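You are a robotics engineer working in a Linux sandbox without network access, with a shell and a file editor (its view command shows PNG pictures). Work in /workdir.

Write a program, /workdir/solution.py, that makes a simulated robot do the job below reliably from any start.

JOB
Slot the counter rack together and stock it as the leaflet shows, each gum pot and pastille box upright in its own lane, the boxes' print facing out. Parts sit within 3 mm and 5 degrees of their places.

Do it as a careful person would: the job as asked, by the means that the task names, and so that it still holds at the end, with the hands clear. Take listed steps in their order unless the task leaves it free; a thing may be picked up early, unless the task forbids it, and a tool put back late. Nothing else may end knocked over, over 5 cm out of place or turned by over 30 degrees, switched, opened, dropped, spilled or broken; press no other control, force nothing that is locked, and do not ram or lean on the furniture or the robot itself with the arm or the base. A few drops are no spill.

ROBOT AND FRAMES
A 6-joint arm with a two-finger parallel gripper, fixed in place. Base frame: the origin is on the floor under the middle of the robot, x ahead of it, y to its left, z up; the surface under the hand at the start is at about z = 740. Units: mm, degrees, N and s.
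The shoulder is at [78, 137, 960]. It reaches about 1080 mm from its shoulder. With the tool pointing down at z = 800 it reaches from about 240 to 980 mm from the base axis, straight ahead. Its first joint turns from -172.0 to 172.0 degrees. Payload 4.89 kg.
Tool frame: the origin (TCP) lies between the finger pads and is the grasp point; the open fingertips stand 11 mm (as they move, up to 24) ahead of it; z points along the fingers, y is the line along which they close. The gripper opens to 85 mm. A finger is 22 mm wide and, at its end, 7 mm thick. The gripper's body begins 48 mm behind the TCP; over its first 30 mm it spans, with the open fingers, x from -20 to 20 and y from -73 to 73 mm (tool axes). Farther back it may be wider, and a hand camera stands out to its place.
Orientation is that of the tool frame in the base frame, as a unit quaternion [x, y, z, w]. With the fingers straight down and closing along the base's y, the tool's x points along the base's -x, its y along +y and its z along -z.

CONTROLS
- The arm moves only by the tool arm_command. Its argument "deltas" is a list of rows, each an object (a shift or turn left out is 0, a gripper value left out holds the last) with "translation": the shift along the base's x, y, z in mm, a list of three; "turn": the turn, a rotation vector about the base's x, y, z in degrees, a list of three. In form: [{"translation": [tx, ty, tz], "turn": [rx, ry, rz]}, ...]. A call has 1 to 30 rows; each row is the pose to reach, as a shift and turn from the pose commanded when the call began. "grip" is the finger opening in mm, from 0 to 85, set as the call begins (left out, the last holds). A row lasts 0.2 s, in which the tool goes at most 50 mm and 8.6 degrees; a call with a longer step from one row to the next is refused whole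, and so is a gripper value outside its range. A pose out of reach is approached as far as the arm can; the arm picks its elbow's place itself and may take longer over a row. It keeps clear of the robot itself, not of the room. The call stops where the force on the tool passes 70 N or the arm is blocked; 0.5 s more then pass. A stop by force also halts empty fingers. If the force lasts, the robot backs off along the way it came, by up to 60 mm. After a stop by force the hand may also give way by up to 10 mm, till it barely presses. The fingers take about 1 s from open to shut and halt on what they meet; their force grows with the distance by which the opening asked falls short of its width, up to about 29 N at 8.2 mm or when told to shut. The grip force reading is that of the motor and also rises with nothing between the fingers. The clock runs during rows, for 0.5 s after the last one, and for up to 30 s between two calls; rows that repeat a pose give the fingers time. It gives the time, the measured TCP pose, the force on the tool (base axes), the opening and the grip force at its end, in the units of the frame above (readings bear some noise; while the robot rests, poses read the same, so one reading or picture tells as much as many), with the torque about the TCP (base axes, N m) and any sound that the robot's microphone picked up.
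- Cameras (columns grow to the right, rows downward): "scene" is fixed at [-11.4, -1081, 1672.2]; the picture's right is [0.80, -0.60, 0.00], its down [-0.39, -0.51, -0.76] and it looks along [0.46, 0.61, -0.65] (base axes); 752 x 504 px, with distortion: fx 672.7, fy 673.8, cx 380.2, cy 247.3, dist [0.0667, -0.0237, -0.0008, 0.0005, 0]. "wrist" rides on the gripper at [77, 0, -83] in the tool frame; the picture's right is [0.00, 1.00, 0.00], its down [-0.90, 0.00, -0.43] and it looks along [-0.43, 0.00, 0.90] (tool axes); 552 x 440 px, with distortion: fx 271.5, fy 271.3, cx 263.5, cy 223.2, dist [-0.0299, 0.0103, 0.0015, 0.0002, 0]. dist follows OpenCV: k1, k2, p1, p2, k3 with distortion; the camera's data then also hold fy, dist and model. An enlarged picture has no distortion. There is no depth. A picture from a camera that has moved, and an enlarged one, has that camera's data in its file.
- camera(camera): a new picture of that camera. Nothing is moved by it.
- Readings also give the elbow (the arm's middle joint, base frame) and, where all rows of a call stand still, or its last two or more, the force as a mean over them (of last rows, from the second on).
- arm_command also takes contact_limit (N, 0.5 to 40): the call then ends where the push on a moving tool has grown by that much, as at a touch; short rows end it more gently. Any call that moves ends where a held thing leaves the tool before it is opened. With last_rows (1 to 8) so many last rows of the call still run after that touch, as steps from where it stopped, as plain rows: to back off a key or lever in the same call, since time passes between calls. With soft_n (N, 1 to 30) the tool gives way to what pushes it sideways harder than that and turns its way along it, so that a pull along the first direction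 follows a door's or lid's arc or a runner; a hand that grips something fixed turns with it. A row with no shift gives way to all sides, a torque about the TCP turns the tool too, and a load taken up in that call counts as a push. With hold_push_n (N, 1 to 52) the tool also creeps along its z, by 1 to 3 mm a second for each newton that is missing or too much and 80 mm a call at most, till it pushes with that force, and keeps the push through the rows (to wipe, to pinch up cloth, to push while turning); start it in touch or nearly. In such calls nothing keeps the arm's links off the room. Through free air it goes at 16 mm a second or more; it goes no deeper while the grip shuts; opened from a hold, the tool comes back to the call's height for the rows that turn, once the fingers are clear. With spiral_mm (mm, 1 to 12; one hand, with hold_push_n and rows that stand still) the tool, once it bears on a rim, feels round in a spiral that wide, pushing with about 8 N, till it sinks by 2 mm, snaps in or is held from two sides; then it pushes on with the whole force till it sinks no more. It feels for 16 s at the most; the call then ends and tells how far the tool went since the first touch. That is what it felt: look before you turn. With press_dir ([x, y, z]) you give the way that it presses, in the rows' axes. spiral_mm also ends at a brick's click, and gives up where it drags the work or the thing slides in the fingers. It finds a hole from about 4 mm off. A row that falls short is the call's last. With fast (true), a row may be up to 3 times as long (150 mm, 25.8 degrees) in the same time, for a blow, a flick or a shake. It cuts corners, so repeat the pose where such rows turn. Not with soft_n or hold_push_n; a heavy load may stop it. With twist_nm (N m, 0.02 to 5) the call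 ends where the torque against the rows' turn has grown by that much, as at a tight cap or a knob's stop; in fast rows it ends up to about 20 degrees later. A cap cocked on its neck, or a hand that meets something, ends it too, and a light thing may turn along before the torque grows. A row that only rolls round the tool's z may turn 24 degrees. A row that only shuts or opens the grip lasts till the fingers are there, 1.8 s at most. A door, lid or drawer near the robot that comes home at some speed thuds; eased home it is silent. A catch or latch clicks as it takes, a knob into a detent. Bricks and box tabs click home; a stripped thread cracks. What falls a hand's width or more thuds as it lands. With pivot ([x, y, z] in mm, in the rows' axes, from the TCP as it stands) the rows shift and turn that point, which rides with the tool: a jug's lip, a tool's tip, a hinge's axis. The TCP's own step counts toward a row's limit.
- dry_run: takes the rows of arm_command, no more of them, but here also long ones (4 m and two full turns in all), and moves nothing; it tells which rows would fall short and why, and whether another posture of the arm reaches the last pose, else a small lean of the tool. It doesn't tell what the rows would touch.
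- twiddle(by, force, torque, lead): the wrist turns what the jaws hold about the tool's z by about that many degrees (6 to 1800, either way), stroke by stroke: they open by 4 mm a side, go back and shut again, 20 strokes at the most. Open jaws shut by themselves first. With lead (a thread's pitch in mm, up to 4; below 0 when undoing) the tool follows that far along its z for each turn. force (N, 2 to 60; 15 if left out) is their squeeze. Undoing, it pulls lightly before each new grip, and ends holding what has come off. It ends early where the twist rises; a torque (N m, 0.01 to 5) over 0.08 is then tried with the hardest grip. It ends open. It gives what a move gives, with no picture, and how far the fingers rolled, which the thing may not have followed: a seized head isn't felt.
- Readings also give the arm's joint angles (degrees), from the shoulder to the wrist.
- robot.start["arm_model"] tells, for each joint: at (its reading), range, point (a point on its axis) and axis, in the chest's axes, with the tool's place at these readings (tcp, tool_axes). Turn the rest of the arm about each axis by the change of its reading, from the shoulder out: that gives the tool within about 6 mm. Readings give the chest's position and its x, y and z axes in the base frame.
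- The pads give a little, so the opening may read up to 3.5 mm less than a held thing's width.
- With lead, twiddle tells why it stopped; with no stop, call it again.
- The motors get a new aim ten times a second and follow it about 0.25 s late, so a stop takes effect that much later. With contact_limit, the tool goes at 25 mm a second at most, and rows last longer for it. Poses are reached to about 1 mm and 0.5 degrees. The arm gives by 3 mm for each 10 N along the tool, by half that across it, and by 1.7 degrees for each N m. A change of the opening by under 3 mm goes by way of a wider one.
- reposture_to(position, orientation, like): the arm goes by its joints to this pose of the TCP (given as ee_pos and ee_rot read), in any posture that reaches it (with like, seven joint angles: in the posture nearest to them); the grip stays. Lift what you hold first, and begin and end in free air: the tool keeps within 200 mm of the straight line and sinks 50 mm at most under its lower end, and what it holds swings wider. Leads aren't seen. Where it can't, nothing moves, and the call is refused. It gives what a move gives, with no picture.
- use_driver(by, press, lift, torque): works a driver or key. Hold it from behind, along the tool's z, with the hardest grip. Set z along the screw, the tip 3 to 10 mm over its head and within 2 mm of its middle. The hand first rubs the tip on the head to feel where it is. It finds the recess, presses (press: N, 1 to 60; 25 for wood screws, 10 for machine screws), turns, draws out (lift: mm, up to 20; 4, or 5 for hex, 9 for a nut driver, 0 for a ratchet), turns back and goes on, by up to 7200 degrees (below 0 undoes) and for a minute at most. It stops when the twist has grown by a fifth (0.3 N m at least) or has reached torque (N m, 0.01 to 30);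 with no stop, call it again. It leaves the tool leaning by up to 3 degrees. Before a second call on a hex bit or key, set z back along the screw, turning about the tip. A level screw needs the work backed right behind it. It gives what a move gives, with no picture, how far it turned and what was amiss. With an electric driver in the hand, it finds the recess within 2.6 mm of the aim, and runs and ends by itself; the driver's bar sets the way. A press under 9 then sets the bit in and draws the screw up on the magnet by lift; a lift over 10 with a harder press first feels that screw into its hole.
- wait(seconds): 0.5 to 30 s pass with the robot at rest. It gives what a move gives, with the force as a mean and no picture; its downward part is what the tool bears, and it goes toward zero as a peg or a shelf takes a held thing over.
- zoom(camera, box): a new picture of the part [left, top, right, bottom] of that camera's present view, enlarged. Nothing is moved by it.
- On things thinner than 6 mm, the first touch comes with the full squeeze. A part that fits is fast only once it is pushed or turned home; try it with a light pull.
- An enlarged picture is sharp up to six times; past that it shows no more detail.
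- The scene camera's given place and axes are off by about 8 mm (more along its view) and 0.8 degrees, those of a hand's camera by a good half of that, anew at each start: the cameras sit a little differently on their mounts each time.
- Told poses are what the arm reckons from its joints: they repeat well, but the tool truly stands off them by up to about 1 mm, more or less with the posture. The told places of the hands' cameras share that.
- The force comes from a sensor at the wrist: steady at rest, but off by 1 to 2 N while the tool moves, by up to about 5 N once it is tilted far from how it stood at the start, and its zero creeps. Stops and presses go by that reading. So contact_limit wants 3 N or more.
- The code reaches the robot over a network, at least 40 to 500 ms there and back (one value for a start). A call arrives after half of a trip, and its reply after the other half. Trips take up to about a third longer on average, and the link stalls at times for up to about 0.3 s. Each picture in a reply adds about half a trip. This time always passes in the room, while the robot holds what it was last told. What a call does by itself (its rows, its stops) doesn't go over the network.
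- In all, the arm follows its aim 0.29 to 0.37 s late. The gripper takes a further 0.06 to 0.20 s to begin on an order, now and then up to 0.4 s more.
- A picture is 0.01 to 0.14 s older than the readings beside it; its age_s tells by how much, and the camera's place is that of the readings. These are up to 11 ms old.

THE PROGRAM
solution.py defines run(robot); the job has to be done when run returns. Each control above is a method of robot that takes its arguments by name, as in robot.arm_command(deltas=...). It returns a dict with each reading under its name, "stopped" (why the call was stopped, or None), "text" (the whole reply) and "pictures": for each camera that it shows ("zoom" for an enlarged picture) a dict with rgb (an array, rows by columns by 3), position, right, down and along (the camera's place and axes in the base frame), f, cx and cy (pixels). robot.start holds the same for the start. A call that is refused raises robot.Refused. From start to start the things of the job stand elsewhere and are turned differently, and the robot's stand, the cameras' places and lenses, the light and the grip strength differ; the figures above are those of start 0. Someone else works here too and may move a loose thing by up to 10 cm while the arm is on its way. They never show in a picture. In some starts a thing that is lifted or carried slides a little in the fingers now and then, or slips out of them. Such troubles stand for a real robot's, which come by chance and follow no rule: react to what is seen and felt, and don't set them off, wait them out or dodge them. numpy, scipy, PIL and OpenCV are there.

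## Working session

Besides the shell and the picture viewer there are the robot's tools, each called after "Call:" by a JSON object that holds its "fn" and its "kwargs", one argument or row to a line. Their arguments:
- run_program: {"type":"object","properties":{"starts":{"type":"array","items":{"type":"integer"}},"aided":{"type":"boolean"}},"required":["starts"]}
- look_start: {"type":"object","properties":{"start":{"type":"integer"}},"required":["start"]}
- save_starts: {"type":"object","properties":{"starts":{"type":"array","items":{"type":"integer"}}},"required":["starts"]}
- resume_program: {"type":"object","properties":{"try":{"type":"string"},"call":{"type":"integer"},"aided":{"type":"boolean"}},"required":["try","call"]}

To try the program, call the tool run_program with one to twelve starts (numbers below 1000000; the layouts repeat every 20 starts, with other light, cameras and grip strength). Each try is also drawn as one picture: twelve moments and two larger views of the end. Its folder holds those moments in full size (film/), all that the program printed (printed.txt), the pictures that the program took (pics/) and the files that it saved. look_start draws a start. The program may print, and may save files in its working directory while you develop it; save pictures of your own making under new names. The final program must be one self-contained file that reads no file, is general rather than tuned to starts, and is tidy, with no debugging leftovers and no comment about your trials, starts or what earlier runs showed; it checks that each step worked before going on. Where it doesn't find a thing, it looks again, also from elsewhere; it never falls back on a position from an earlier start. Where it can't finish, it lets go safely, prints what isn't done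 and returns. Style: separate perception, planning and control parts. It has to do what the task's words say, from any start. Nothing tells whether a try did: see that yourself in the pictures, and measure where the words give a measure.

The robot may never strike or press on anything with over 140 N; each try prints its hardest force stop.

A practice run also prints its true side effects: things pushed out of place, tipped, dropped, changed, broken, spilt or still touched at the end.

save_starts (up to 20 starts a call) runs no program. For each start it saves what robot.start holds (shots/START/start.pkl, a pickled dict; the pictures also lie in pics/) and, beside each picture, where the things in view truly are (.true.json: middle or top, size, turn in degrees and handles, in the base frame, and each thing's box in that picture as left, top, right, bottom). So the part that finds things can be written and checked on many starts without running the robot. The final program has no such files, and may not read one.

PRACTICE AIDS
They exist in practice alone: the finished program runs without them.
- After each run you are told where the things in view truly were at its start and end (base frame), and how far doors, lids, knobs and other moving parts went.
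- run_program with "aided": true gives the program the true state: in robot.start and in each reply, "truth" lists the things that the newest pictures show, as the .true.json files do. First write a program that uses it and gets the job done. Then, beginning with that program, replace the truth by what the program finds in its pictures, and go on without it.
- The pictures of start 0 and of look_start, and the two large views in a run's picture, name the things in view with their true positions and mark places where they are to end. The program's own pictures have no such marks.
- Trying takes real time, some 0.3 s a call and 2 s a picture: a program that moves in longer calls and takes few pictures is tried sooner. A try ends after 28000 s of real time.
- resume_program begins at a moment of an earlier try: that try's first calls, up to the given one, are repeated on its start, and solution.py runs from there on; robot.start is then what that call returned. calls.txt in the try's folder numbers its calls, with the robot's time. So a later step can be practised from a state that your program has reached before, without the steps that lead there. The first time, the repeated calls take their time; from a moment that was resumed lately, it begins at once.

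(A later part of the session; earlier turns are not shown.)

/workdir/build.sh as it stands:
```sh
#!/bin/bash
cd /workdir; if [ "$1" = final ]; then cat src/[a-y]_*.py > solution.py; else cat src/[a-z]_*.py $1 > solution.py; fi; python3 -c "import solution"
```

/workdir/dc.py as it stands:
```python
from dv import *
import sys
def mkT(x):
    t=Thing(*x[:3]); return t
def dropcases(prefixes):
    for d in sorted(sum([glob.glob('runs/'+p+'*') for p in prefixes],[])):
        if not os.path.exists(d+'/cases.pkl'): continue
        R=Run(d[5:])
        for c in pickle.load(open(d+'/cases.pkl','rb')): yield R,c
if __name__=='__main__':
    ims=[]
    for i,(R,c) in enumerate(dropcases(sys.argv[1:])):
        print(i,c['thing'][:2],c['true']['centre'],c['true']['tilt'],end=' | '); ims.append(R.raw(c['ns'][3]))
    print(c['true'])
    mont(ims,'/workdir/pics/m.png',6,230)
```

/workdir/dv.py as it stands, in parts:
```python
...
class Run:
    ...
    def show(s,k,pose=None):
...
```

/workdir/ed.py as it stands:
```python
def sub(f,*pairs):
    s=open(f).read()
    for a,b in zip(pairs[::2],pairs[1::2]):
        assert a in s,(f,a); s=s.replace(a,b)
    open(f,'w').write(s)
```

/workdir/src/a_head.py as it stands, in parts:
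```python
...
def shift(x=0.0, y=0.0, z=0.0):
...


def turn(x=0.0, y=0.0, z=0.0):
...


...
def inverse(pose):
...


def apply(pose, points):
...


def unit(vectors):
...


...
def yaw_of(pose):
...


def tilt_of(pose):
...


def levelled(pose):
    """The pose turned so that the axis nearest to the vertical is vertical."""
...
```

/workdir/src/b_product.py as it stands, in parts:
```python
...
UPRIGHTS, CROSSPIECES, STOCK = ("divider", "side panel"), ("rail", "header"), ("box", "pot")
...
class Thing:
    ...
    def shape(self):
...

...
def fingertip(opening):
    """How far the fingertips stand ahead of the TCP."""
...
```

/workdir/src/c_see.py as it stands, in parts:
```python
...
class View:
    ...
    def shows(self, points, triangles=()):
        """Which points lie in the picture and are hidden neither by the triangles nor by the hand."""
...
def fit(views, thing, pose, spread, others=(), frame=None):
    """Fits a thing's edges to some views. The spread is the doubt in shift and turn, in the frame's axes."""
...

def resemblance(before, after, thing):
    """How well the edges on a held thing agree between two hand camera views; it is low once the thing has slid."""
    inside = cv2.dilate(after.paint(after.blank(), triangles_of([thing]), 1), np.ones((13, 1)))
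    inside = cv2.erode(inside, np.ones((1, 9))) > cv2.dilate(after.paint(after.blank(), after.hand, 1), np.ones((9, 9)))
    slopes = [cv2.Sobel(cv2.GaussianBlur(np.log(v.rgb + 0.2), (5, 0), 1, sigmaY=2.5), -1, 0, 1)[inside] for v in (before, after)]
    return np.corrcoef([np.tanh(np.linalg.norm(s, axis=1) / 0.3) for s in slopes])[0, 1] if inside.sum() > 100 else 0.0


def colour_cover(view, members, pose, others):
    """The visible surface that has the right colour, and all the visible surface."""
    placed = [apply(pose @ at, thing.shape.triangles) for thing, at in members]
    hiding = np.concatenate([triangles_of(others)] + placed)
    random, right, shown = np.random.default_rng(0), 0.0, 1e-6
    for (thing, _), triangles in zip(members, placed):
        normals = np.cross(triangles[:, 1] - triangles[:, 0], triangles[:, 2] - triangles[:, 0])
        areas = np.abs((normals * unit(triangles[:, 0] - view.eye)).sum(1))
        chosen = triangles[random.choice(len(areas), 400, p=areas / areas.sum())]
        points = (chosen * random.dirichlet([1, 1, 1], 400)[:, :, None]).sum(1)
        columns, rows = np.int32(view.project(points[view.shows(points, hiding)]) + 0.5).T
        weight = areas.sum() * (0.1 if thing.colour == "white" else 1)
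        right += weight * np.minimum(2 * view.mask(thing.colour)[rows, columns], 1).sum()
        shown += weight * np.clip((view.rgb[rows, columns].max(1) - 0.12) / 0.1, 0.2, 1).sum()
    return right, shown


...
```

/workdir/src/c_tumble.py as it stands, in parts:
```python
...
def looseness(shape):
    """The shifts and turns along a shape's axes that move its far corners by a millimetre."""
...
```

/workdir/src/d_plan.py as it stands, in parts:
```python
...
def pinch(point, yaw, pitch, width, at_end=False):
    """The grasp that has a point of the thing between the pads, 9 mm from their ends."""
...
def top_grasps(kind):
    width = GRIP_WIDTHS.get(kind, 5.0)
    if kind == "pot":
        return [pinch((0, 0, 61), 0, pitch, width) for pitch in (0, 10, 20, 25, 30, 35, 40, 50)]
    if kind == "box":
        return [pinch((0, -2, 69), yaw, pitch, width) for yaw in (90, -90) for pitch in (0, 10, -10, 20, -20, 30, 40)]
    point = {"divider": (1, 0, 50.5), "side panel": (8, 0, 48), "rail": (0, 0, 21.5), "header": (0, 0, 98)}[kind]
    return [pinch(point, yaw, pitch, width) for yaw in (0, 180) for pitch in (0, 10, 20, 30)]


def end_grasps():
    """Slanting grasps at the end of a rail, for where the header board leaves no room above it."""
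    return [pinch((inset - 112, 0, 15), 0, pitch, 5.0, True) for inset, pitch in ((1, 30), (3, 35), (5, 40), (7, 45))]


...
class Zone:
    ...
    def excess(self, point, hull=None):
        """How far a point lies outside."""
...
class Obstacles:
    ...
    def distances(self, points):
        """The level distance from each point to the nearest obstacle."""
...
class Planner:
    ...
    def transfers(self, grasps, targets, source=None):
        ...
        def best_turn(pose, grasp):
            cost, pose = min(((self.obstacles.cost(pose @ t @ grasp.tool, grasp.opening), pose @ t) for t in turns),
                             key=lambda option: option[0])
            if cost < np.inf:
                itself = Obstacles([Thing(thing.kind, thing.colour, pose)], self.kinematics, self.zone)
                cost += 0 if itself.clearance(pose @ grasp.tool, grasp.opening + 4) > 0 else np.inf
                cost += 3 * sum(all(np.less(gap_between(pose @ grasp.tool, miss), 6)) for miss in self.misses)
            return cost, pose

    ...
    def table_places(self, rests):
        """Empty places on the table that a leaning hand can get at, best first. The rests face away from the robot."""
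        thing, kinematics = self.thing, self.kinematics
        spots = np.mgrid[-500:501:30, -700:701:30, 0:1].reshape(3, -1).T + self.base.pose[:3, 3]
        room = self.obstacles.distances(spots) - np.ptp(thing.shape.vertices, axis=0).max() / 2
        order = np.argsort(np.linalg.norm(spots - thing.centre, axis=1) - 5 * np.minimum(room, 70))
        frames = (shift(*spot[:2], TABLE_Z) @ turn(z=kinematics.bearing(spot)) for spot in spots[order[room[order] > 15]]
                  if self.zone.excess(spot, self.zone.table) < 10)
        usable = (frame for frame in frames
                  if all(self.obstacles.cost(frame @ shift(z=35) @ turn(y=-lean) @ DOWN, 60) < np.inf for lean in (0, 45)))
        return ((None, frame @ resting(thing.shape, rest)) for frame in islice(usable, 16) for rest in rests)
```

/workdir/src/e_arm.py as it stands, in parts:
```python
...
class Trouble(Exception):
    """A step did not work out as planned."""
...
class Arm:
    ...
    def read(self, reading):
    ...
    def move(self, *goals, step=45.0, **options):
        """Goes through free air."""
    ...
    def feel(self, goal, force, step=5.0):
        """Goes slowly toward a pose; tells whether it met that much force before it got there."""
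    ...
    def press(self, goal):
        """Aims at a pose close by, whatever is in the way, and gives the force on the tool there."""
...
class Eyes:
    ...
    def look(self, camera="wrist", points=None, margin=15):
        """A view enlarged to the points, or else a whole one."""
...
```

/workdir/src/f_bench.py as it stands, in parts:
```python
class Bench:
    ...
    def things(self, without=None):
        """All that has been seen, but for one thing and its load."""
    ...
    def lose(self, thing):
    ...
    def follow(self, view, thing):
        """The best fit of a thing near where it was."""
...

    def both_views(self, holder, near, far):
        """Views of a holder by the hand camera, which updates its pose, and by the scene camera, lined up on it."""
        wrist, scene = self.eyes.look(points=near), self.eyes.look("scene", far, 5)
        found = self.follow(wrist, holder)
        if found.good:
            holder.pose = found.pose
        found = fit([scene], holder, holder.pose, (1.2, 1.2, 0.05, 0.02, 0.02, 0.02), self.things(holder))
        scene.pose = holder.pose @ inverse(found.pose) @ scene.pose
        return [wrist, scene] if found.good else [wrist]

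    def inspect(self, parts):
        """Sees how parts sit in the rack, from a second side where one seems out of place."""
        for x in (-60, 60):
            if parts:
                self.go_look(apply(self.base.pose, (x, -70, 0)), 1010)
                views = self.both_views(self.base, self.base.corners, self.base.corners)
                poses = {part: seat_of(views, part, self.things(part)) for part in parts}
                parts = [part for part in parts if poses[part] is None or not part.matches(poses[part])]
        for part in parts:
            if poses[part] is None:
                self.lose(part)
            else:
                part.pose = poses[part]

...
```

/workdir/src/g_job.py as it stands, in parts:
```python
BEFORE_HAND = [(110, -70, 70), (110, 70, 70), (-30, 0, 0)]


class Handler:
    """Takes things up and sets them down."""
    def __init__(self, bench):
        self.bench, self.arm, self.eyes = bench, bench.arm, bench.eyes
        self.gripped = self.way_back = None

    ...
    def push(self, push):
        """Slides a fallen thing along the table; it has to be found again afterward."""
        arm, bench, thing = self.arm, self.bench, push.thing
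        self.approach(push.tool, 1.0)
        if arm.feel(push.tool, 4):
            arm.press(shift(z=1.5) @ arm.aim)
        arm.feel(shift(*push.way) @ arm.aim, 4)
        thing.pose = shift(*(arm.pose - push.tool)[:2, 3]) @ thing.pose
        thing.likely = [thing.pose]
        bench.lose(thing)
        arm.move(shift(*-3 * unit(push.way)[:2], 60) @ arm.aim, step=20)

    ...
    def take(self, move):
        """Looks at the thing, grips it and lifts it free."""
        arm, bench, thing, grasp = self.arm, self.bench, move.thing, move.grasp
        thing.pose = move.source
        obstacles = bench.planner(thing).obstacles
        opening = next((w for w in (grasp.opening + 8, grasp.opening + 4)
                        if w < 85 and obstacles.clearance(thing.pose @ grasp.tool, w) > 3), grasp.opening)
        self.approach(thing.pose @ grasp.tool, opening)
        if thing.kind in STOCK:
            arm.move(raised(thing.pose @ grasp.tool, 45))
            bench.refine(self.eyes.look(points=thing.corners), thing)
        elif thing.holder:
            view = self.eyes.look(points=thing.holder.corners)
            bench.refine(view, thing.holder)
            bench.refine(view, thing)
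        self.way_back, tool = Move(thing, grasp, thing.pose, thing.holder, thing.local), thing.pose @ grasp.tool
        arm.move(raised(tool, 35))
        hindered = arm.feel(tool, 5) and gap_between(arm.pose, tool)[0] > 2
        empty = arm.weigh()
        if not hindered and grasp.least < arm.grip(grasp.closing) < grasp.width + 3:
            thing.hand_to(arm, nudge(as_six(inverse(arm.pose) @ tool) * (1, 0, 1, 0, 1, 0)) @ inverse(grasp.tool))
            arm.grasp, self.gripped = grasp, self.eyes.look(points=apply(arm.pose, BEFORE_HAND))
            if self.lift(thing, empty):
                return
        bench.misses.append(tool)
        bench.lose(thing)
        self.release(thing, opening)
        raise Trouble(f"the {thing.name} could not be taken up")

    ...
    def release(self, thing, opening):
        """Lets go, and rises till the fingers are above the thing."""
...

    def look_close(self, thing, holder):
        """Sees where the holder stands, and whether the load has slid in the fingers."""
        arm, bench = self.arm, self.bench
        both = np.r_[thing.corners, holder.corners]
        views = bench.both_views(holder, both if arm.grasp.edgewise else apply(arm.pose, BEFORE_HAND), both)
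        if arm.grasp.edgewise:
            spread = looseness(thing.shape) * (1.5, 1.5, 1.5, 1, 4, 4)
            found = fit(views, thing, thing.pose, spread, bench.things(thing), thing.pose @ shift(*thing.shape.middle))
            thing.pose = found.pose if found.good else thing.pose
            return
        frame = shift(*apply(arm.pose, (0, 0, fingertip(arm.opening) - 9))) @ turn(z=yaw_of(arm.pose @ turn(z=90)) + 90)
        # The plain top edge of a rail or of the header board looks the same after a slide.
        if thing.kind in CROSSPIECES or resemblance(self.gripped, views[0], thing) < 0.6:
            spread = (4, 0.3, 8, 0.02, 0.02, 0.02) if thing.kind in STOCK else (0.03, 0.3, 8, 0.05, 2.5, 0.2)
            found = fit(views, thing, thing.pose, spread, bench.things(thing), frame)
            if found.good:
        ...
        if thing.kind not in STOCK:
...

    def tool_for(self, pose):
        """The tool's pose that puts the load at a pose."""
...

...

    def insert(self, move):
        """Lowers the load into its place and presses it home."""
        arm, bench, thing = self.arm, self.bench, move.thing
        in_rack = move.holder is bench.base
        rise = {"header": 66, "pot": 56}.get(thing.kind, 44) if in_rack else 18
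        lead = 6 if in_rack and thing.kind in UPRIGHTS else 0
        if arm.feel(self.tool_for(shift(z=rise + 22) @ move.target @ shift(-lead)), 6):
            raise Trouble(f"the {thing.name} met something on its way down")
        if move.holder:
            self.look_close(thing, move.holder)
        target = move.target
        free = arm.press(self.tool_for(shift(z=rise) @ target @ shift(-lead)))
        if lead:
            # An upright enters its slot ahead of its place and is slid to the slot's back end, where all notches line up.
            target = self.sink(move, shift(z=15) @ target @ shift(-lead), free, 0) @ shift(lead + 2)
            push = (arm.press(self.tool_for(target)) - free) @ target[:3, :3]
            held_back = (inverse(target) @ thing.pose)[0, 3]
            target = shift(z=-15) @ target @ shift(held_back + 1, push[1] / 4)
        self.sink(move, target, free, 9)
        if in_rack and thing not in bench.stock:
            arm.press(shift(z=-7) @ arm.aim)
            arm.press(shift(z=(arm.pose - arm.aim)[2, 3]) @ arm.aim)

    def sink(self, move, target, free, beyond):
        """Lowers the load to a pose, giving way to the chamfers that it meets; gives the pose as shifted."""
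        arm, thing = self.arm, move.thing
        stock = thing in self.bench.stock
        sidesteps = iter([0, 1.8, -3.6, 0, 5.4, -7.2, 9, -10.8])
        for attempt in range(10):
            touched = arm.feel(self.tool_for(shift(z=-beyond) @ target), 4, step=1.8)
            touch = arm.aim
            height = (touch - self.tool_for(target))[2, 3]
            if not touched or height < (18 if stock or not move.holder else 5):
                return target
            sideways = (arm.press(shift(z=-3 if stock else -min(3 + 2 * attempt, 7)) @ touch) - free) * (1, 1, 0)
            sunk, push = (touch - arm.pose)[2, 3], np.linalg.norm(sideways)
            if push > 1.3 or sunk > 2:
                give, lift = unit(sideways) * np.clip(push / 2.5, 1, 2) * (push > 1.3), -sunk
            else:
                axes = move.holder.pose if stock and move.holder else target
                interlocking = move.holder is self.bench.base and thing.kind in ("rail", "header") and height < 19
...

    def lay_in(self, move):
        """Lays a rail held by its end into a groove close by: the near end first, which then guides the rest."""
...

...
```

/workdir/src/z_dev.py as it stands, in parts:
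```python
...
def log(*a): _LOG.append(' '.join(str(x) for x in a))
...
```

View /workdir/runs/030_start102/film.png

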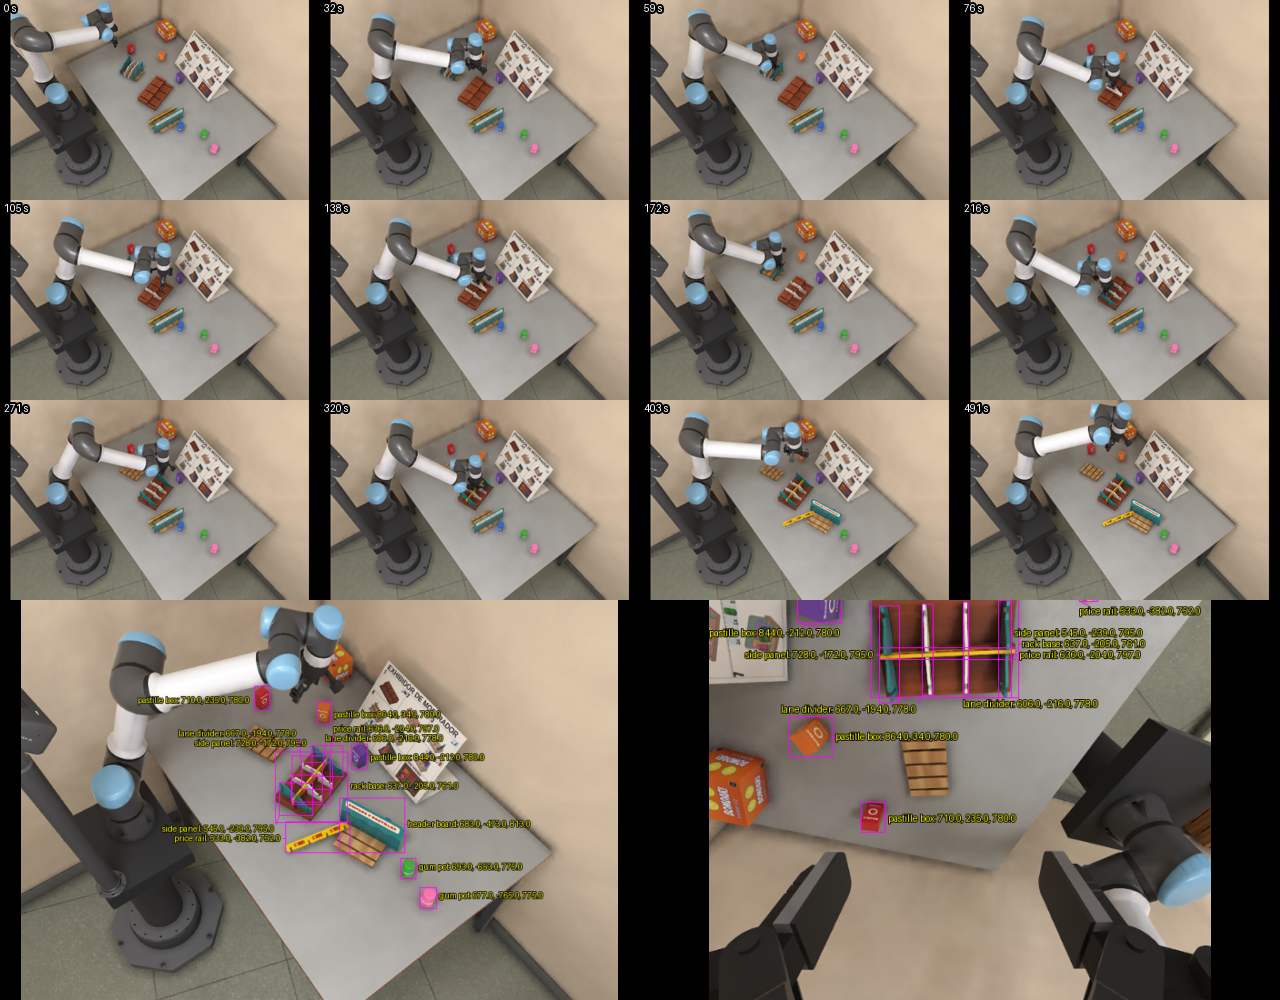

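```bash
cd /workdir && python3 - <<'E'
from ed import sub
sub('src/d_plan.py', '''    return [pinch((inset - 112, 0, 15), 0, pitch, 5.0, True) for inset, pitch in ((1, 30), (3, 35), (5, 40), (7, 45))]
''', '''    return [pinch((side * (inset - 112), 0, 15), yaw, pitch, 5.0, True)
            for inset, pitch in ((1, 30), (3, 35), (5, 40), (7, 45)) for side, yaw in ((1, 0), (-1, 180))]
''', '''            cost, pose = min(((self.obstacles.cost(pose @ t @ grasp.tool, grasp.opening), pose @ t) for t in turns),
                             key=lambda option: option[0])
''', '''            # A rail held by its end stays low, so it cannot be swung round.
            poses = [pose @ t for t in turns if not grasp.at_end or (pose @ t)[:3, 0] @ source[:3, 0] > 0]
            cost, pose = min(((self.obstacles.cost(p @ grasp.tool, grasp.opening), p) for p in poses),
                             key=lambda option: option[0])
''')
E
cat src/b_product.py
```

```text
# ================================================================ product
# The rack's frame lies under the middle of its base: x to the customer's right, y to the back.
# A plate's frame lies in the middle of its lower edge: x along it, z up.

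TABLE_Z = 740.0
SLOT_XS = (-97.5, -32.5, 32.5, 97.5)
SLOT_FLOOR, LOW_TIER, HIGH_TIER, STEP_Y = 8.0, 18.0, 43.0, -5.0
FRONT_NOTCH, MIDDLE_NOTCH, BACK_NOTCH = -53.0, 3.0, 53.0
GROOVE_PITCH, GROOVE_FLOOR, STAND_HEIGHT = 38.0, 8.0, 18.0
UPRIGHTS, CROSSPIECES, STOCK = ("divider", "side panel"), ("rail", "header"), ("box", "pot")
SYMMETRIES = {"rail": (0, 180), "header": (0, 180), "box": (0, 180), "pot": range(0, 360, 10)}
WEIGHTS = {"header": 1.8, "box": 1.0, "pot": 1.0}
PRINT_BANDS = {"box": ((10, 16), (24, 49), (59, 67)), "pot": ((8, 30),)}


def notch(x, mouth, end):
    """Outline of a chamfered notch, in counter-clockwise order of the plate's outline."""
    s = np.sign(mouth - end)
    half = [(4.9 * s, mouth), (2.9 * s, mouth - 3 * s), (2.9 * s, end)]
    return [(x + dx, z) for dx, z in half] + [(x - dx, z) for dx, z in reversed(half)]


def upright_shape(front, middle, back):
    rise = [(42.5, back), (12.5, middle)] if back > middle else []
    outline = [(-65, 2), (-63, 0), (63, 0), (65, 2), (65, back), *notch(BACK_NOTCH, back, 48), *rise,
               *notch(MIDDLE_NOTCH, middle, 48), (-11.5, middle), (-39.5, front),
               *notch(FRONT_NOTCH, front, 23), (-65, front)]
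    return Shape(*prism(outline, 1, -2.5, 2.5), spacing=2.0)


def crosspiece_shape(height, corner):
    outline = [(-112, 2), (-110, 0), *(p for x in SLOT_XS for p in notch(x, 0, 13.5)), (110, 0), (112, 2),
               (112, height - corner), (112 - corner, height), (corner - 112, height), (-112, height - corner)]
    return Shape(*prism(outline, 1, -2.5, 2.5), spacing=2.0)


def base_shape():
    up, triangles, edges = (0, 0, 1), [], []
    walls = [-118] + [x + s * 3.9 for x in SLOT_XS for s in (-1, 1)] + [118]
    for side, top in ((-1, LOW_TIER), (1, HIGH_TIER)):
        rim, end = side * 74, side * 65.6
        triangles += block((-118, 118), sorted((end, rim)), (0, top))[0]
        edges.append(((-118, rim, top), (118, rim, top), up, (0, side, 0)))
        for xs in zip(walls[::2], walls[1::2]):
            triangles += block(xs, sorted((STEP_Y, end)), (0, top))[0]
            if side > 0:
                edges.append(((xs[0], STEP_Y, top), (xs[1], STEP_Y, top), up, (0, -1, 0)))
        for s in (-1, 1):
            edges.append(((s * 118, rim, top), (s * 118, STEP_Y, top), up, (s, 0, 0)))
            edges += [((x + s * 2.85, end, top - 1), (x + s * 2.85, STEP_Y, top - 1), up, (-s, 0, 0))
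                      for x in SLOT_XS]
        edges += [((x - 2.85, end, top), (x + 2.85, end, top), up, (0, -side, 0)) for x in SLOT_XS]
    return Shape(triangles, edges)


def pot_shape():
    angles = np.radians(np.arange(0, 360, 15))
    circle = np.c_[np.cos(angles), np.sin(angles)]
    return Shape(*joined(prism(20.1 * circle, 2, 1.5, 48), prism(18.5 * circle, 2, 53, 69)))


def stand_shape(length, width):
    return Shape(*block((-length / 2, length / 2), (-width / 2, width / 2), (0, STAND_HEIGHT)))


SHAPES = {
    "base": base_shape(),
    "divider": upright_shape(36, 61, 61),
    "side panel": upright_shape(44, 74, 94),
    "rail": crosspiece_shape(28, 3),
    "header": crosspiece_shape(130, 12),
    "box": Shape(*block((-22.8, 22.8), (-15.8, 15.8), (0.2, 79.8))),
    "pot": pot_shape(),
    "panel stand": stand_shape(100, 158),
    "rail stand": stand_shape(150, 120),
}


@dataclass(eq=False)
class Thing:
    """A thing on the table, in a holder (a stand, the rack) or in the hand. If lost, it may be at a likely pose."""
    kind: str
    colour: str
    local: np.ndarray = field(default_factory=shift)
    holder: object = None
    load: list = field(default_factory=list)
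    likely: list = field(default_factory=list)

    @property
    def name(self):
        return f"{self.colour} {self.kind}"

    @property
    def shape(self):
        return SHAPES[self.kind]

    @property
    def pose(self):
        return self.holder.pose @ self.local if self.holder else self.local

    @pose.setter
    def pose(self, pose):
        self.local = inverse(self.holder.pose) @ pose if self.holder else pose

    @property
    def centre(self):
        return apply(self.pose, self.shape.middle)

    @property
    def corners(self):
        return np.concatenate([apply(t.pose, t.shape.vertices) for t in [self, *self.load]])

    @property
    def surface(self):
        """Points on the edges, and on the faces that are about level."""
        pose, shape = self.pose, self.shape
        points = apply(pose, np.r_[shape.points, shape.skin[np.abs(shape.normals @ pose[2, :3]) > 0.5]])
        return points[points[:, 2] > TABLE_Z + 2]

    def matches(self, pose):
        """Whether the thing lies at a pose, well within what the job allows."""
        error, middle = inverse(pose) @ self.pose, self.shape.middle
        yaw = 0 if self.kind == "pot" else min(abs(wrap(yaw_of(error) - a)) for a in SYMMETRIES.get(self.kind, (0,)))
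        return np.linalg.norm(apply(error, middle) - middle) < 2.2 and max(yaw, tilt_of(error)) < 4

    def hand_to(self, holder, local=None):
        pose = self.pose if local is None else holder.pose @ local
        if self.holder:
            self.holder.load.remove(self)
        if holder:
            holder.load.append(self)
        self.holder = holder
        self.pose = pose

    def members(self):
        """The thing and what it holds, each with its pose in the thing's frame."""
        return [(self, np.eye(4))] + [(part, part.local) for part in self.load]


def height_of(shape, pose):
    """How far a shape is above the table."""
    return apply(pose, shape.vertices)[:, 2].min() - TABLE_Z - shape.low[2] * abs(pose[2, 2])


def settled(shape, pose):
    """A seen pose, made level where it nearly is, and then set on the table where it nearly is."""
    level = levelled(pose @ shift(*shape.middle)) @ shift(*-shape.middle)
    pose = level if np.linalg.norm(apply(level, shape.vertices) - apply(pose, shape.vertices), axis=1).max() < 2.2 else pose
    gap = height_of(shape, pose)
    return shift(z=-gap) @ pose if gap < 2.5 else pose


def groove_offsets(stand):
    count = round(2 * stand.shape.high[1] / GROOVE_PITCH)
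    return (np.arange(count) - (count - 1) / 2) * GROOVE_PITCH


def fingertip(opening):
    """How far the fingertips stand ahead of the TCP."""
    return np.sqrt(57.15 ** 2 - (opening / 2 - 5.3) ** 2) - 32.7


def finger_blocks(opening):
    """The fingers and their links as (xs, ys, zs) blocks in the tool frame."""
    tip, inner = fingertip(opening), opening / 2
    outer = 62 + inner / 4
    one_side = [(11, inner, inner + 7, tip - 38, tip), (7.5, inner, inner + 13.5, tip - 38, tip - 6),
                (14, inner, inner + 30, tip - 48, tip - 37), (14, inner, (inner + 32 + outer) / 2, -43, tip - 48),
                (20, inner / 2, inner + 16, -60, tip - 58), (14, 0, outer, -85, -43), (20, 0, 42, -95, -48)]
    return [((-x, x), sorted((s * y0, s * y1)), (z0, z1)) for x, y0, y1, z0, z1 in one_side for s in (-1, 1)]


HOUSING_BLOCKS = [((-38, 38), (-40, 40), (-190, -92)), ((38, 100), (-14, 14), (-125, -78)),
                  ((-55, -30), (-14, 14), (-120, -80)), ((-45, 45), (-45, 45), (-300, -190))]
```

```bash
cd /workdir && cp -r src src_bak_030 && python3 - <<'E'
import re
from ed import sub
s=open('src/g_job.py').read()
a=s.index("    def look_close(self"); b=s.index("    def tool_for(self")
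s=s[:a]+'''    def look_close(self, thing, holder):
        """Sees where the holder stands, and how a plate sits between the fingers."""
        arm, bench = self.arm, self.bench
        if arm.grasp.edgewise:
            views = bench.both_views(holder, np.r_[thing.corners, holder.corners])
            spread = looseness(thing.shape) * (1.5, 1.5, 1.5, 1, 4, 4)
            found = fit(views, thing, thing.pose, spread, bench.things(thing), thing.pose @ shift(*thing.shape.middle))
        else:
            view = bench.holder_view(holder, apply(arm.pose, BEFORE_HAND))
            frame = shift(*apply(arm.pose, (0, 0, fingertip(arm.opening) - 9))) @ turn(z=yaw_of(arm.pose @ turn(z=90)) + 90)
            found = fit([view], thing, thing.pose, (1, 0.4, 0.02, 0.05, 0.02, 0.2), (), frame)
        if found.good and thing.kind not in STOCK:
            thing.pose = found.pose

'''+s[b:]
a=s.index("    def insert(self"); b=s.index("    def lay_in(self")
s=s[:a]+'''    def insert(self, move):
        """Lowers the load into its place by feel, since it may have slid down in the fingers."""
        arm, thing = self.arm, move.thing
        in_rack = move.holder is self.bench.base
        rise = {"header": 80, "pot": 70}.get(thing.kind, 58) if in_rack else 32
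        lead = shift(-SLOT_LEAD if in_rack and thing.kind in UPRIGHTS else 0)
        if arm.feel(self.tool_for(shift(z=rise + 8) @ move.target @ lead), 6):
            raise Trouble(f"the {thing.name} met something on its way down")
        if move.holder:
            self.look_close(thing, move.holder)
        free = arm.press(self.tool_for(shift(z=rise) @ move.target @ lead))
        if in_rack and thing.kind in UPRIGHTS:
            self.slot_in(move, free)
        else:
            self.sink(move, move.target, free, slack=7 if move.holder and thing.kind not in STOCK else 18)
        if in_rack and thing.kind not in STOCK:
            self.press_home()

    def slot_in(self, move, free):
        """Enters an upright ahead of its place and slides it to the slot's back end, where all the notches line up."""
        arm, thing = self.arm, move.thing
        entered = self.sink(move, shift(z=24) @ move.target @ shift(-SLOT_LEAD), free, slack=7, beyond=0)
        height = (thing.pose - move.target)[2, 3] + 1
        back = shift(z=height - 24) @ entered @ shift(SLOT_LEAD + 2)
        push = (arm.press(self.tool_for(back)) - free) @ back[:3, :3]
        held_back = (inverse(back) @ thing.pose)[0, 3]
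        self.sink(move, shift(z=-height) @ back @ shift(held_back + 1, push[1] / 4), free, slack=20)
        if (thing.pose - move.target)[2, 3] > 4:
            # An upright that has tipped back in the fingers wedges on the slot's front end, till it is rocked forward.
            heel = thing.pose @ shift(thing.shape.high[0], 0, 30)
            arm.press(heel @ turn(y=-4) @ inverse(heel) @ arm.aim)

    def sink(self, move, target, free, slack, beyond=9):
        """Lowers the load to a pose, or till it stops less than the slack above it; gives the pose as shifted.

        It gives way to the chamfers that it meets, and feels about for the opening where it meets a rim.
        Free is the force on the tool with nothing touched.
        """
        arm, thing = self.arm, move.thing
        stock, in_rack = thing.kind in STOCK, move.holder is self.bench.base
        sidesteps = iter(np.array([0, 1, -2, 0, 3, -4, 5, -6]) * (3.6 if stock else 1.8))
        for attempt in range(11):
            touched = arm.feel(self.tool_for(shift(z=-beyond) @ target), 4, step=1.8)
            touch = arm.aim
            height = (touch - self.tool_for(target))[2, 3]
            if not touched or height < slack:
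                return target
            sideways = (arm.press(shift(z=-3 if stock else -min(3 + 2 * attempt, 7)) @ touch) - free) * (1, 1, 0)
            sunk, push = (touch - arm.pose)[2, 3], np.linalg.norm(sideways)
            interlocking = in_rack and thing.kind in CROSSPIECES and height < 22
            across = (move.holder.pose if stock and in_rack else target)[:3, 0 if interlocking else 1]
            grooved = move.holder and not in_rack
            if (interlocking or grooved) and attempt % 4 == 2 and sunk < 2 and self.is_sunk(touch, across):
                return target
            if push > 1.3 or sunk > 2:
                give, lift = unit(sideways) * np.clip(push / 2.5, 1, 2) * (push > 1.3), -sunk
            else:
                give, lift = next(sidesteps, 0) * across, 3
            target = shift(*give) @ target
            arm.press(shift(*give) @ shift(z=lift) @ touch)
            if lift > 2 and not give.any() and move.holder:
                self.look_close(thing, move.holder)
        raise Trouble(f"the {thing.name} did not go in")

    def is_sunk(self, touch, across):
        """Whether the load that stops at a pose is down in its slot: a little to the side, it stops well above that."""
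        arm, above, aside = self.arm, shift(z=16) @ touch, shift(*6 * across)
        arm.move(above, aside @ above, step=6)
        higher = arm.feel(aside @ shift(z=4) @ touch, 4, step=1.8)
        arm.move(aside @ above, above, step=6)
        arm.feel(shift(z=-3) @ touch, 4, step=1.8)
        return higher and (arm.aim - touch)[2, 3] < 3

    def press_home(self):
        """Presses the load down till it sinks no more, and eases off."""
        arm = self.arm
        for _ in range(3):
            level = arm.pose[2, 3]
            arm.press(shift(z=level - 7 - arm.aim[2, 3]) @ arm.aim)
            if level - arm.pose[2, 3] < 2:
                break
        arm.press(shift(z=(arm.pose - arm.aim)[2, 3]) @ arm.aim)

'''+s[b:]
open('src/g_job.py','w').write(s)
sub('src/g_job.py', "BEFORE_HAND = [(110, -70, 70), (110, 70, 70), (-30, 0, 0)]\n", "BEFORE_HAND = [(110, -70, 70), (110, 70, 70), (-30, 0, 0)]\nSLOT_LEAD = 6.0\n",
 "self.gripped = self.way_back = None", "self.way_back = None",
 "            arm.grasp, self.gripped = grasp, self.eyes.look(points=apply(arm.pose, BEFORE_HAND))\n", "            arm.grasp = grasp\n",
 """@ arm.aim, 4)
        bench.lose(thing)
        self.release(thing, arm.grasp.opening)""", """@ arm.aim, 4)
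        thing.likely = [thing.pose]
        bench.lose(thing)
        self.release(thing, arm.grasp.opening)""")
sub('src/f_bench.py', '''    def both_views(self, holder, near, far):
        """Views of a holder by the hand camera, which updates its pose, and by the scene camera, lined up on it."""
        wrist, scene = self.eyes.look(points=near), self.eyes.look("scene", far, 5)
        found = self.follow(wrist, holder)
        if found.good:
            holder.pose = found.pose
''', '''    def holder_view(self, holder, points):
        """A hand camera view of some points, which updates the pose of the holder that it shows."""
        view = self.eyes.look(points=points)
        found = self.follow(view, holder)
        if found.good:
            holder.pose = levelled(found.pose)
        return view

    def both_views(self, holder, points):
        """Views of some points by the hand camera, and by the scene camera lined up on the holder that both show."""
        wrist, scene = self.holder_view(holder, points), self.eyes.look("scene", points, 5)
''', "self.both_views(self.base, self.base.corners, self.base.corners)", "self.both_views(self.base, self.base.corners)")
s=open('src/c_see.py').read()
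a=s.index("def resemblance"); b=s.index("def colour_cover")
open('src/c_see.py','w').write(s[:a]+s[b:])
sub('src/d_plan.py', '"divider": (1, 0, 50.5), "side panel": (8, 0, 48)', '"divider": (7, 0, 50.5), "side panel": (10, 0, 48)')
E
grep -n "def levelled" -A12 src/a_head.py; ./build.sh; cat t4.py; python3 t4.py 2>&1 | cut -c1-200 | tail -24
```

```text
70:def levelled(pose):
71-    """The pose turned so that the axis nearest to the vertical is vertical."""
72-    steepest = pose[:3, np.abs(pose[2, :3]).argmax()]
73-    axis = np.cross(steepest * np.sign(steepest[2]), [0, 0, 1])
74-    result = turn(*unit(axis) * np.degrees(np.arcsin(np.linalg.norm(axis)))) @ pose
75-    result[:3, 3] = pose[:3, 3]
76-    return result
77-
78-
79-def gap_between(a, b):
80-    """Distance and angle between two poses."""
81-    six = as_six(inverse(a) @ b)
82-    return np.linalg.norm(six[:3]), np.linalg.norm(six[3:])
from dv import *
from multiprocessing import Pool
def world(k):
    st=pickle.load(open(f'shots/{k}/start.pkl','rb')); K=Kinematics(st)
    tr=json.load(open(f'shots/{k}/pics/000_scene.true.json')); tr=tr if isinstance(tr,list) else tr['things']
    T=mk(); D=truths(tr)
    for n in T:
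        if n in D: T[n].pose=D[n]
    parts=T['ps'].load+T['rs'].load+[t for t in T.values() if t.kind in GRIP_WIDTHS]
    return K,T,parts,parts+[T['base'],T['ps'],T['rs']]
def desc(m):
    return '%s%d/%d%s'%(m.thing.kind[0],180-tilt_of(m.source@m.grasp.tool)+.5,180-tilt_of(m.target@m.grasp.tool)+.5,'' if m.holder and m.holder.kind=='base' else '>'+(m.holder.kind[0].upper() if m.holder else 'T')+'%d'%round(tilt_of(m.target))+'w%d'%m.grasp.width)
def chain(t,allt,place,K,Z,n=5):
    out=[]
    for _ in range(n):
        m=next(Planner(t,[x for x in allt if x is not t],K,Z).moves(place),None)
        if not m: out.append(t.kind[0]+'--'); break
        if isinstance(m,Push): out.append('PUSH%s'%m.way[:2].round()); t.pose=shift(*m.way)@t.pose; continue
        out.append(desc(m)); m.thing.hand_to(m.holder); m.thing.pose=m.target
        if m.holder and m.holder.kind=='base': break
    return out
def one(k):
    K,T,parts,allt=world(k); base=T['base']; out=[]; t0=time.time(); Z=Zone(np.concatenate([t.corners for t in allt]),K.shoulder)
    for kind,c,place in leaflet_steps():
        t=next(t for t in parts if (t.kind,t.colour)==(kind,c) and t.holder is not base)
        out+=chain(t,allt,place,K,Z,3); t.hand_to(base,place)
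    return f'{k} {time.time()-t0:.0f}s '+' '.join(out).replace('0/0','')
if __name__=='__main__': print('\n'.join(Pool(2).map(one,range(20))))
0 8s d d s s r r30/30>R0w5 r h b b b p p p
1 7s d d s s r r30/30>R0w5 r h b b b p p p
2 5s d d s s r r30/30>R0w5 r h b b b p p10/10 p20/20
3 9s d d s s r h>P0w5 r h b b b p p p
4 7s d d s s r r30/30>R0w5 r h b b b p p20/20 p
5 5s d d s s r r30/30>R0w5 r h b b b p10/10 p p25/25
6 7s d d s s r h>P0w5 r h b b b p p p
7 10s d d s s r h>P0w5 r h b b b p p p
8 8s d d s s r r30/30>R0w5 r h b b b p p p
9 6s d d s s r r30/30>R0w5 r h b b b p p p20/20
10 5s d d s10/10 s r h>P0w5 r h b b b p p40/40 p20/20
11 5s d d s s r r30/30>R0w5 r h10/10 b b b p p10/10 p10/10
12 8s d d s s r h>P0w5 r h b b b p p p
13 7s d d s s r r30/30>R0w5 r h b b b p p p
14 9s d d s s r h>P0w5 r h b b b p p p
15 8s d d s s r r30/30>R0w5 r h b b b p p p
16 9s d d s s r r30/30>R0w5 r h b b b p p p
17 6s d d s s r h>P0w5 r h b b b p p p10/10
18 5s d d s s r r30/30>R0w5 r h b b b p p p
19 6s d d s s r r30/30>R0w5 r h b b b p p p
```

```bash
cd /workdir && python3 - <<'E'
from ed import sub
sub('src/d_plan.py', '''        room = self.obstacles.distances(spots) - np.ptp(thing.shape.vertices, axis=0).max() / 2
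''', '''        radius = np.ptp(thing.shape.vertices, axis=0).max() / 2
        room = self.obstacles.distances(spots) - radius
''', '''                  if self.zone.excess(spot, self.zone.table) < 10)
''', '''                  if self.zone.excess(spot, self.zone.table) < 10 and self.zone.excess(spot) < 10 - radius)
''')
E
cat > slides.py <<'E'
# dev hook: takes parts with an offset that the program does not know of
import random, dataclasses
_take = Handler.take; _rnd = random.Random(5)
def _stake(self, move):
    g = move.grasp
    if g.at_end or g.edgewise or tilt_of(move.source) > 5: return _take(self, move)
    k = move.thing.kind
    s = _rnd.uniform(7, 11.5); p = {'divider': _rnd.choice([3.5, -3]), 'side panel': _rnd.choice([3, -3])}.get(k, 0)
    if move.thing is self.bench.parts[0]: p = 3.5
    c = shift(*apply(g.tool, (0, 0, fingertip(g.width) - 9)))
    real = dataclasses.replace(g, tool=shift(z=s) @ c @ turn(y=-p) @ inverse(c) @ g.tool @ shift(_rnd.choice([-6, 6]) * (k == 'pot')))
    log('NOTE slide', round(s, 1), p)
    _take(self, dataclasses.replace(move, grasp=real))
    move.thing.local = move.thing.local @ real.tool @ inverse(g.tool); self.way_back.grasp = g
Handler.take = _stake
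E
./build.sh slides.py; timeout 500 python3 t15.py 2>&1 | cut -c1-110 | tail -36
```

```text
0 t90 b20/20>T90w46 b38/52>T0w46 b0/0 2s
1 t90 p0/0>T90w40 p45/45>T0w40 p0/0 7s
2 t90 b0/0>T90w46 b38/52>T0w46 b0/0 1s
4 t90 b0/0>T90w32 b38/52>T0w32 b0/0 1s
5 t0 p2/0 2s
6 t41 d52/38>P90w27 d45/45>P0w5 d0/0 3s
7 t0 r0/0>R0w5 r0/0 0s
8 t90 b0/0>T90w46 b0/0>T90w46 b38/52>T0w46 b0/0 3s
9 t90 p10/1>T90w40 p38/52>T0w40 p0/0 6s
10 t90 b0/0>T90w46 b38/52>T0w46 b0/0 2s
11 t90 b0/0>T90w46 b0/0>T90w46 b38/52>T0w46 b0/0 3s
12 t0 p2/0 2s
13 t68 PUSH[191.  19.] d-- 4s
14 t104 r45/34>P90w28 r52/38>R0w5 r0/0 3s
15 t0 d0/0>P0w5 d0/0 0s
16 t90 r45/45>R90w28 r52/38>R0w5 r0/0 3s
17 t64 b0/0>T0w46 b0/0>T0w46 PUSH[-109.  -25.] b0/0>T0w46 s-- 12s
18 t77 h-- 0s
19 t78 d38/44>P90w36 d52/38>T0w5 d0/0 4s
20 t0 r0/0>R0w5 r0/0 0s
21 t92 s38/47>P90w44 s45/45>P0w5 s0/0 6s
22 t0 h0/0>R0w5 h0/0 0s
23 t41 PUSH[-152.   -3.] d53/38>T0w5 d0/0 3s
24 t0 r0/0>R0w5 r0/0 0s
25 t0 s0/0>P0w5 s0/0 0s
26 t102 h-- 0s
27 t90 d45/45>P90w36 d38/52>P0w5 d0/0 4s
28 t90 r52/38>P90w28 r52/38>R0w5 r0/0 4s
29 t96 s45/47>P90w44 s45/45>P0w5 s0/0 4s
30 t5 h6/0>P0w5 h0/0 0s
31 t61 PUSH[52.  0.] PUSH[166.  45.] d-- 19s
32 t0 r0/0>R0w5 r0/0 0s
33 t103 h-- 0s
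```

Call:
{"fn": "run_program", "kwargs": {
  "starts": [123,125],
  "aided": true
}}

```text
start 123: the program ran to its end; ended at 2010 s after 943 calls; force stops 0; side effects: none; picture: runs/031_start123/film.png
truly, at the start (base frame, mm): rack base middle [551.0, -123.0, 761.0], turned -84.0 degrees; side panel middle [565.0, 187.0, 795.0], turned 16.0 degrees; lane divider middle [586.0, 114.0, 778.0], turned 16.0 degrees; lane divider middle [575.0, 150.0, 778.0], turned 16.0 degrees; side panel middle [596.0, 77.0, 795.0], turned 16.0 degrees; price rail middle [490.0, -335.0, 762.0], turned 32.0 degrees; price rail middle [510.0, -367.0, 762.0], turned 32.0 degrees; header board middle [530.0, -399.0, 813.0], turned 32.0 degrees; gum pot middle [580.0, -567.0, 775.0], turned 59.0 degrees; gum pot middle [804.0, -174.0, 775.0], turned -48.0 degrees; gum pot middle [728.0, -501.0, 775.0], turned -130.0 degrees; pastille box middle [389.0, 191.0, 780.0], turned 82.0 degrees; pastille box middle [704.0, 27.0, 780.0], turned 49.0 degrees; pastille box middle [724.0, 307.0, 780.0], turned 155.0 degrees; grooved stand middle [510.0, -367.0, 749.0], turned -58.0 degrees; grooved stand middle [580.0, 132.0, 749.0], turned -74.0 degrees
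truly, at the end (base frame, mm): rack base middle [552.0, -128.0, 761.0], turned -85.0 degrees; side panel middle [561.0, -225.0, 795.0], turned 5.0 degrees; lane divider middle [548.0, -96.0, 778.0], turned 5.0 degrees; lane divider middle [553.0, -161.0, 783.0], turned 5.0 degrees; side panel middle [542.0, -31.0, 795.0], turned 5.0 degrees; price rail middle [552.0, -128.0, 800.0], turned -84.0 degrees; price rail middle [510.0, -366.0, 762.0], turned 31.0 degrees; header board middle [529.0, -399.0, 813.0], turned 31.0 degrees; gum pot middle [580.0, -567.0, 775.0], turned 59.0 degrees; gum pot middle [804.0, -174.0, 775.0], turned -48.0 degrees; gum pot middle [728.0, -501.0, 775.0], turned -130.0 degrees; pastille box middle [389.0, 191.0, 780.0], turned 82.0 degrees; pastille box middle [704.0, 27.0, 780.0], turned 49.0 degrees; pastille box middle [724.0, 307.0, 780.0], turned 155.0 degrees; grooved stand middle [510.0, -366.0, 749.0], turned -59.0 degrees; grooved stand middle [580.0, 132.0, 749.0], turned -74.0 degrees
#942 Stopped: the yellow rail could not be taken up.
#943 Not done: yellow rail, yellow rail, teal header, purple box, red box, orange box, blue pot, green pot, pink pot

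start 125: the program ran to its end; ended at 680 s after 297 calls; force stops 0; side effects: none; picture: runs/031_start125/film.png
truly, at the start (base frame, mm): rack base middle [606.0, -167.0, 761.0], turned 156.0 degrees; side panel middle [626.0, 132.0, 795.0], turned 1.0 degrees; lane divider middle [628.0, 56.0, 778.0], turned 1.0 degrees; lane divider middle [627.0, 94.0, 778.0], turned 1.0 degrees; side panel middle [628.0, 18.0, 795.0], turned 1.0 degrees; price rail middle [756.0, -336.0, 762.0], turned -7.0 degrees; price rail middle [751.0, -374.0, 762.0], turned -7.0 degrees; header board middle [746.0, -412.0, 813.0], turned -7.0 degrees; gum pot middle [870.0, -592.0, 775.0], turned 175.0 degrees; gum pot middle [478.0, -449.0, 775.0], turned -61.0 degrees; gum pot middle [849.0, -516.0, 775.0], turned 31.0 degrees; pastille box middle [840.0, -92.0, 780.0], turned 3.0 degrees; pastille box middle [773.0, 198.0, 780.0], turned -17.0 degrees; pastille box middle [861.0, 47.0, 780.0], turned 97.0 degrees; grooved stand middle [627.0, 75.0, 749.0], turned -89.0 degrees
truly, at the end (base frame, mm): rack base middle [605.0, -168.0, 761.0], turned 156.0 degrees; side panel middle [627.0, 132.0, 795.0], turned 1.0 degrees; lane divider middle [635.0, -181.0, 778.0], turned -114.0 degrees; lane divider middle [575.0, -156.0, 783.0], turned -114.0 degrees; side panel middle [629.0, 18.0, 795.0], turned 1.0 degrees; price rail middle [756.0, -336.0, 762.0], turned -7.0 degrees; price rail middle [751.0, -374.0, 762.0], turned -7.0 degrees; header board middle [746.0, -412.0, 813.0], turned -7.0 degrees; gum pot middle [870.0, -592.0, 775.0], turned 175.0 degrees; gum pot middle [478.0, -449.0, 775.0], turned -61.0 degrees; gum pot middle [849.0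, -516.0, 775.0], turned 31.0 degrees; pastille box middle [840.0, -92.0, 780.0], turned 3.0 degrees; pastille box middle [773.0, 198.0, 780.0], turned -17.0 degrees; pastille box middle [861.0, 47.0, 780.0], turned 97.0 degrees; grooved stand middle [628.0, 75.0, 749.0], turned -89.0 degrees
#296 Stopped: there is no way to bring the white divider to its place.
#297 Not done: white divider, teal side panel, teal side panel, yellow rail, yellow rail, teal header, purple box, red box, orange box, blue pot, green pot, pink pot
```

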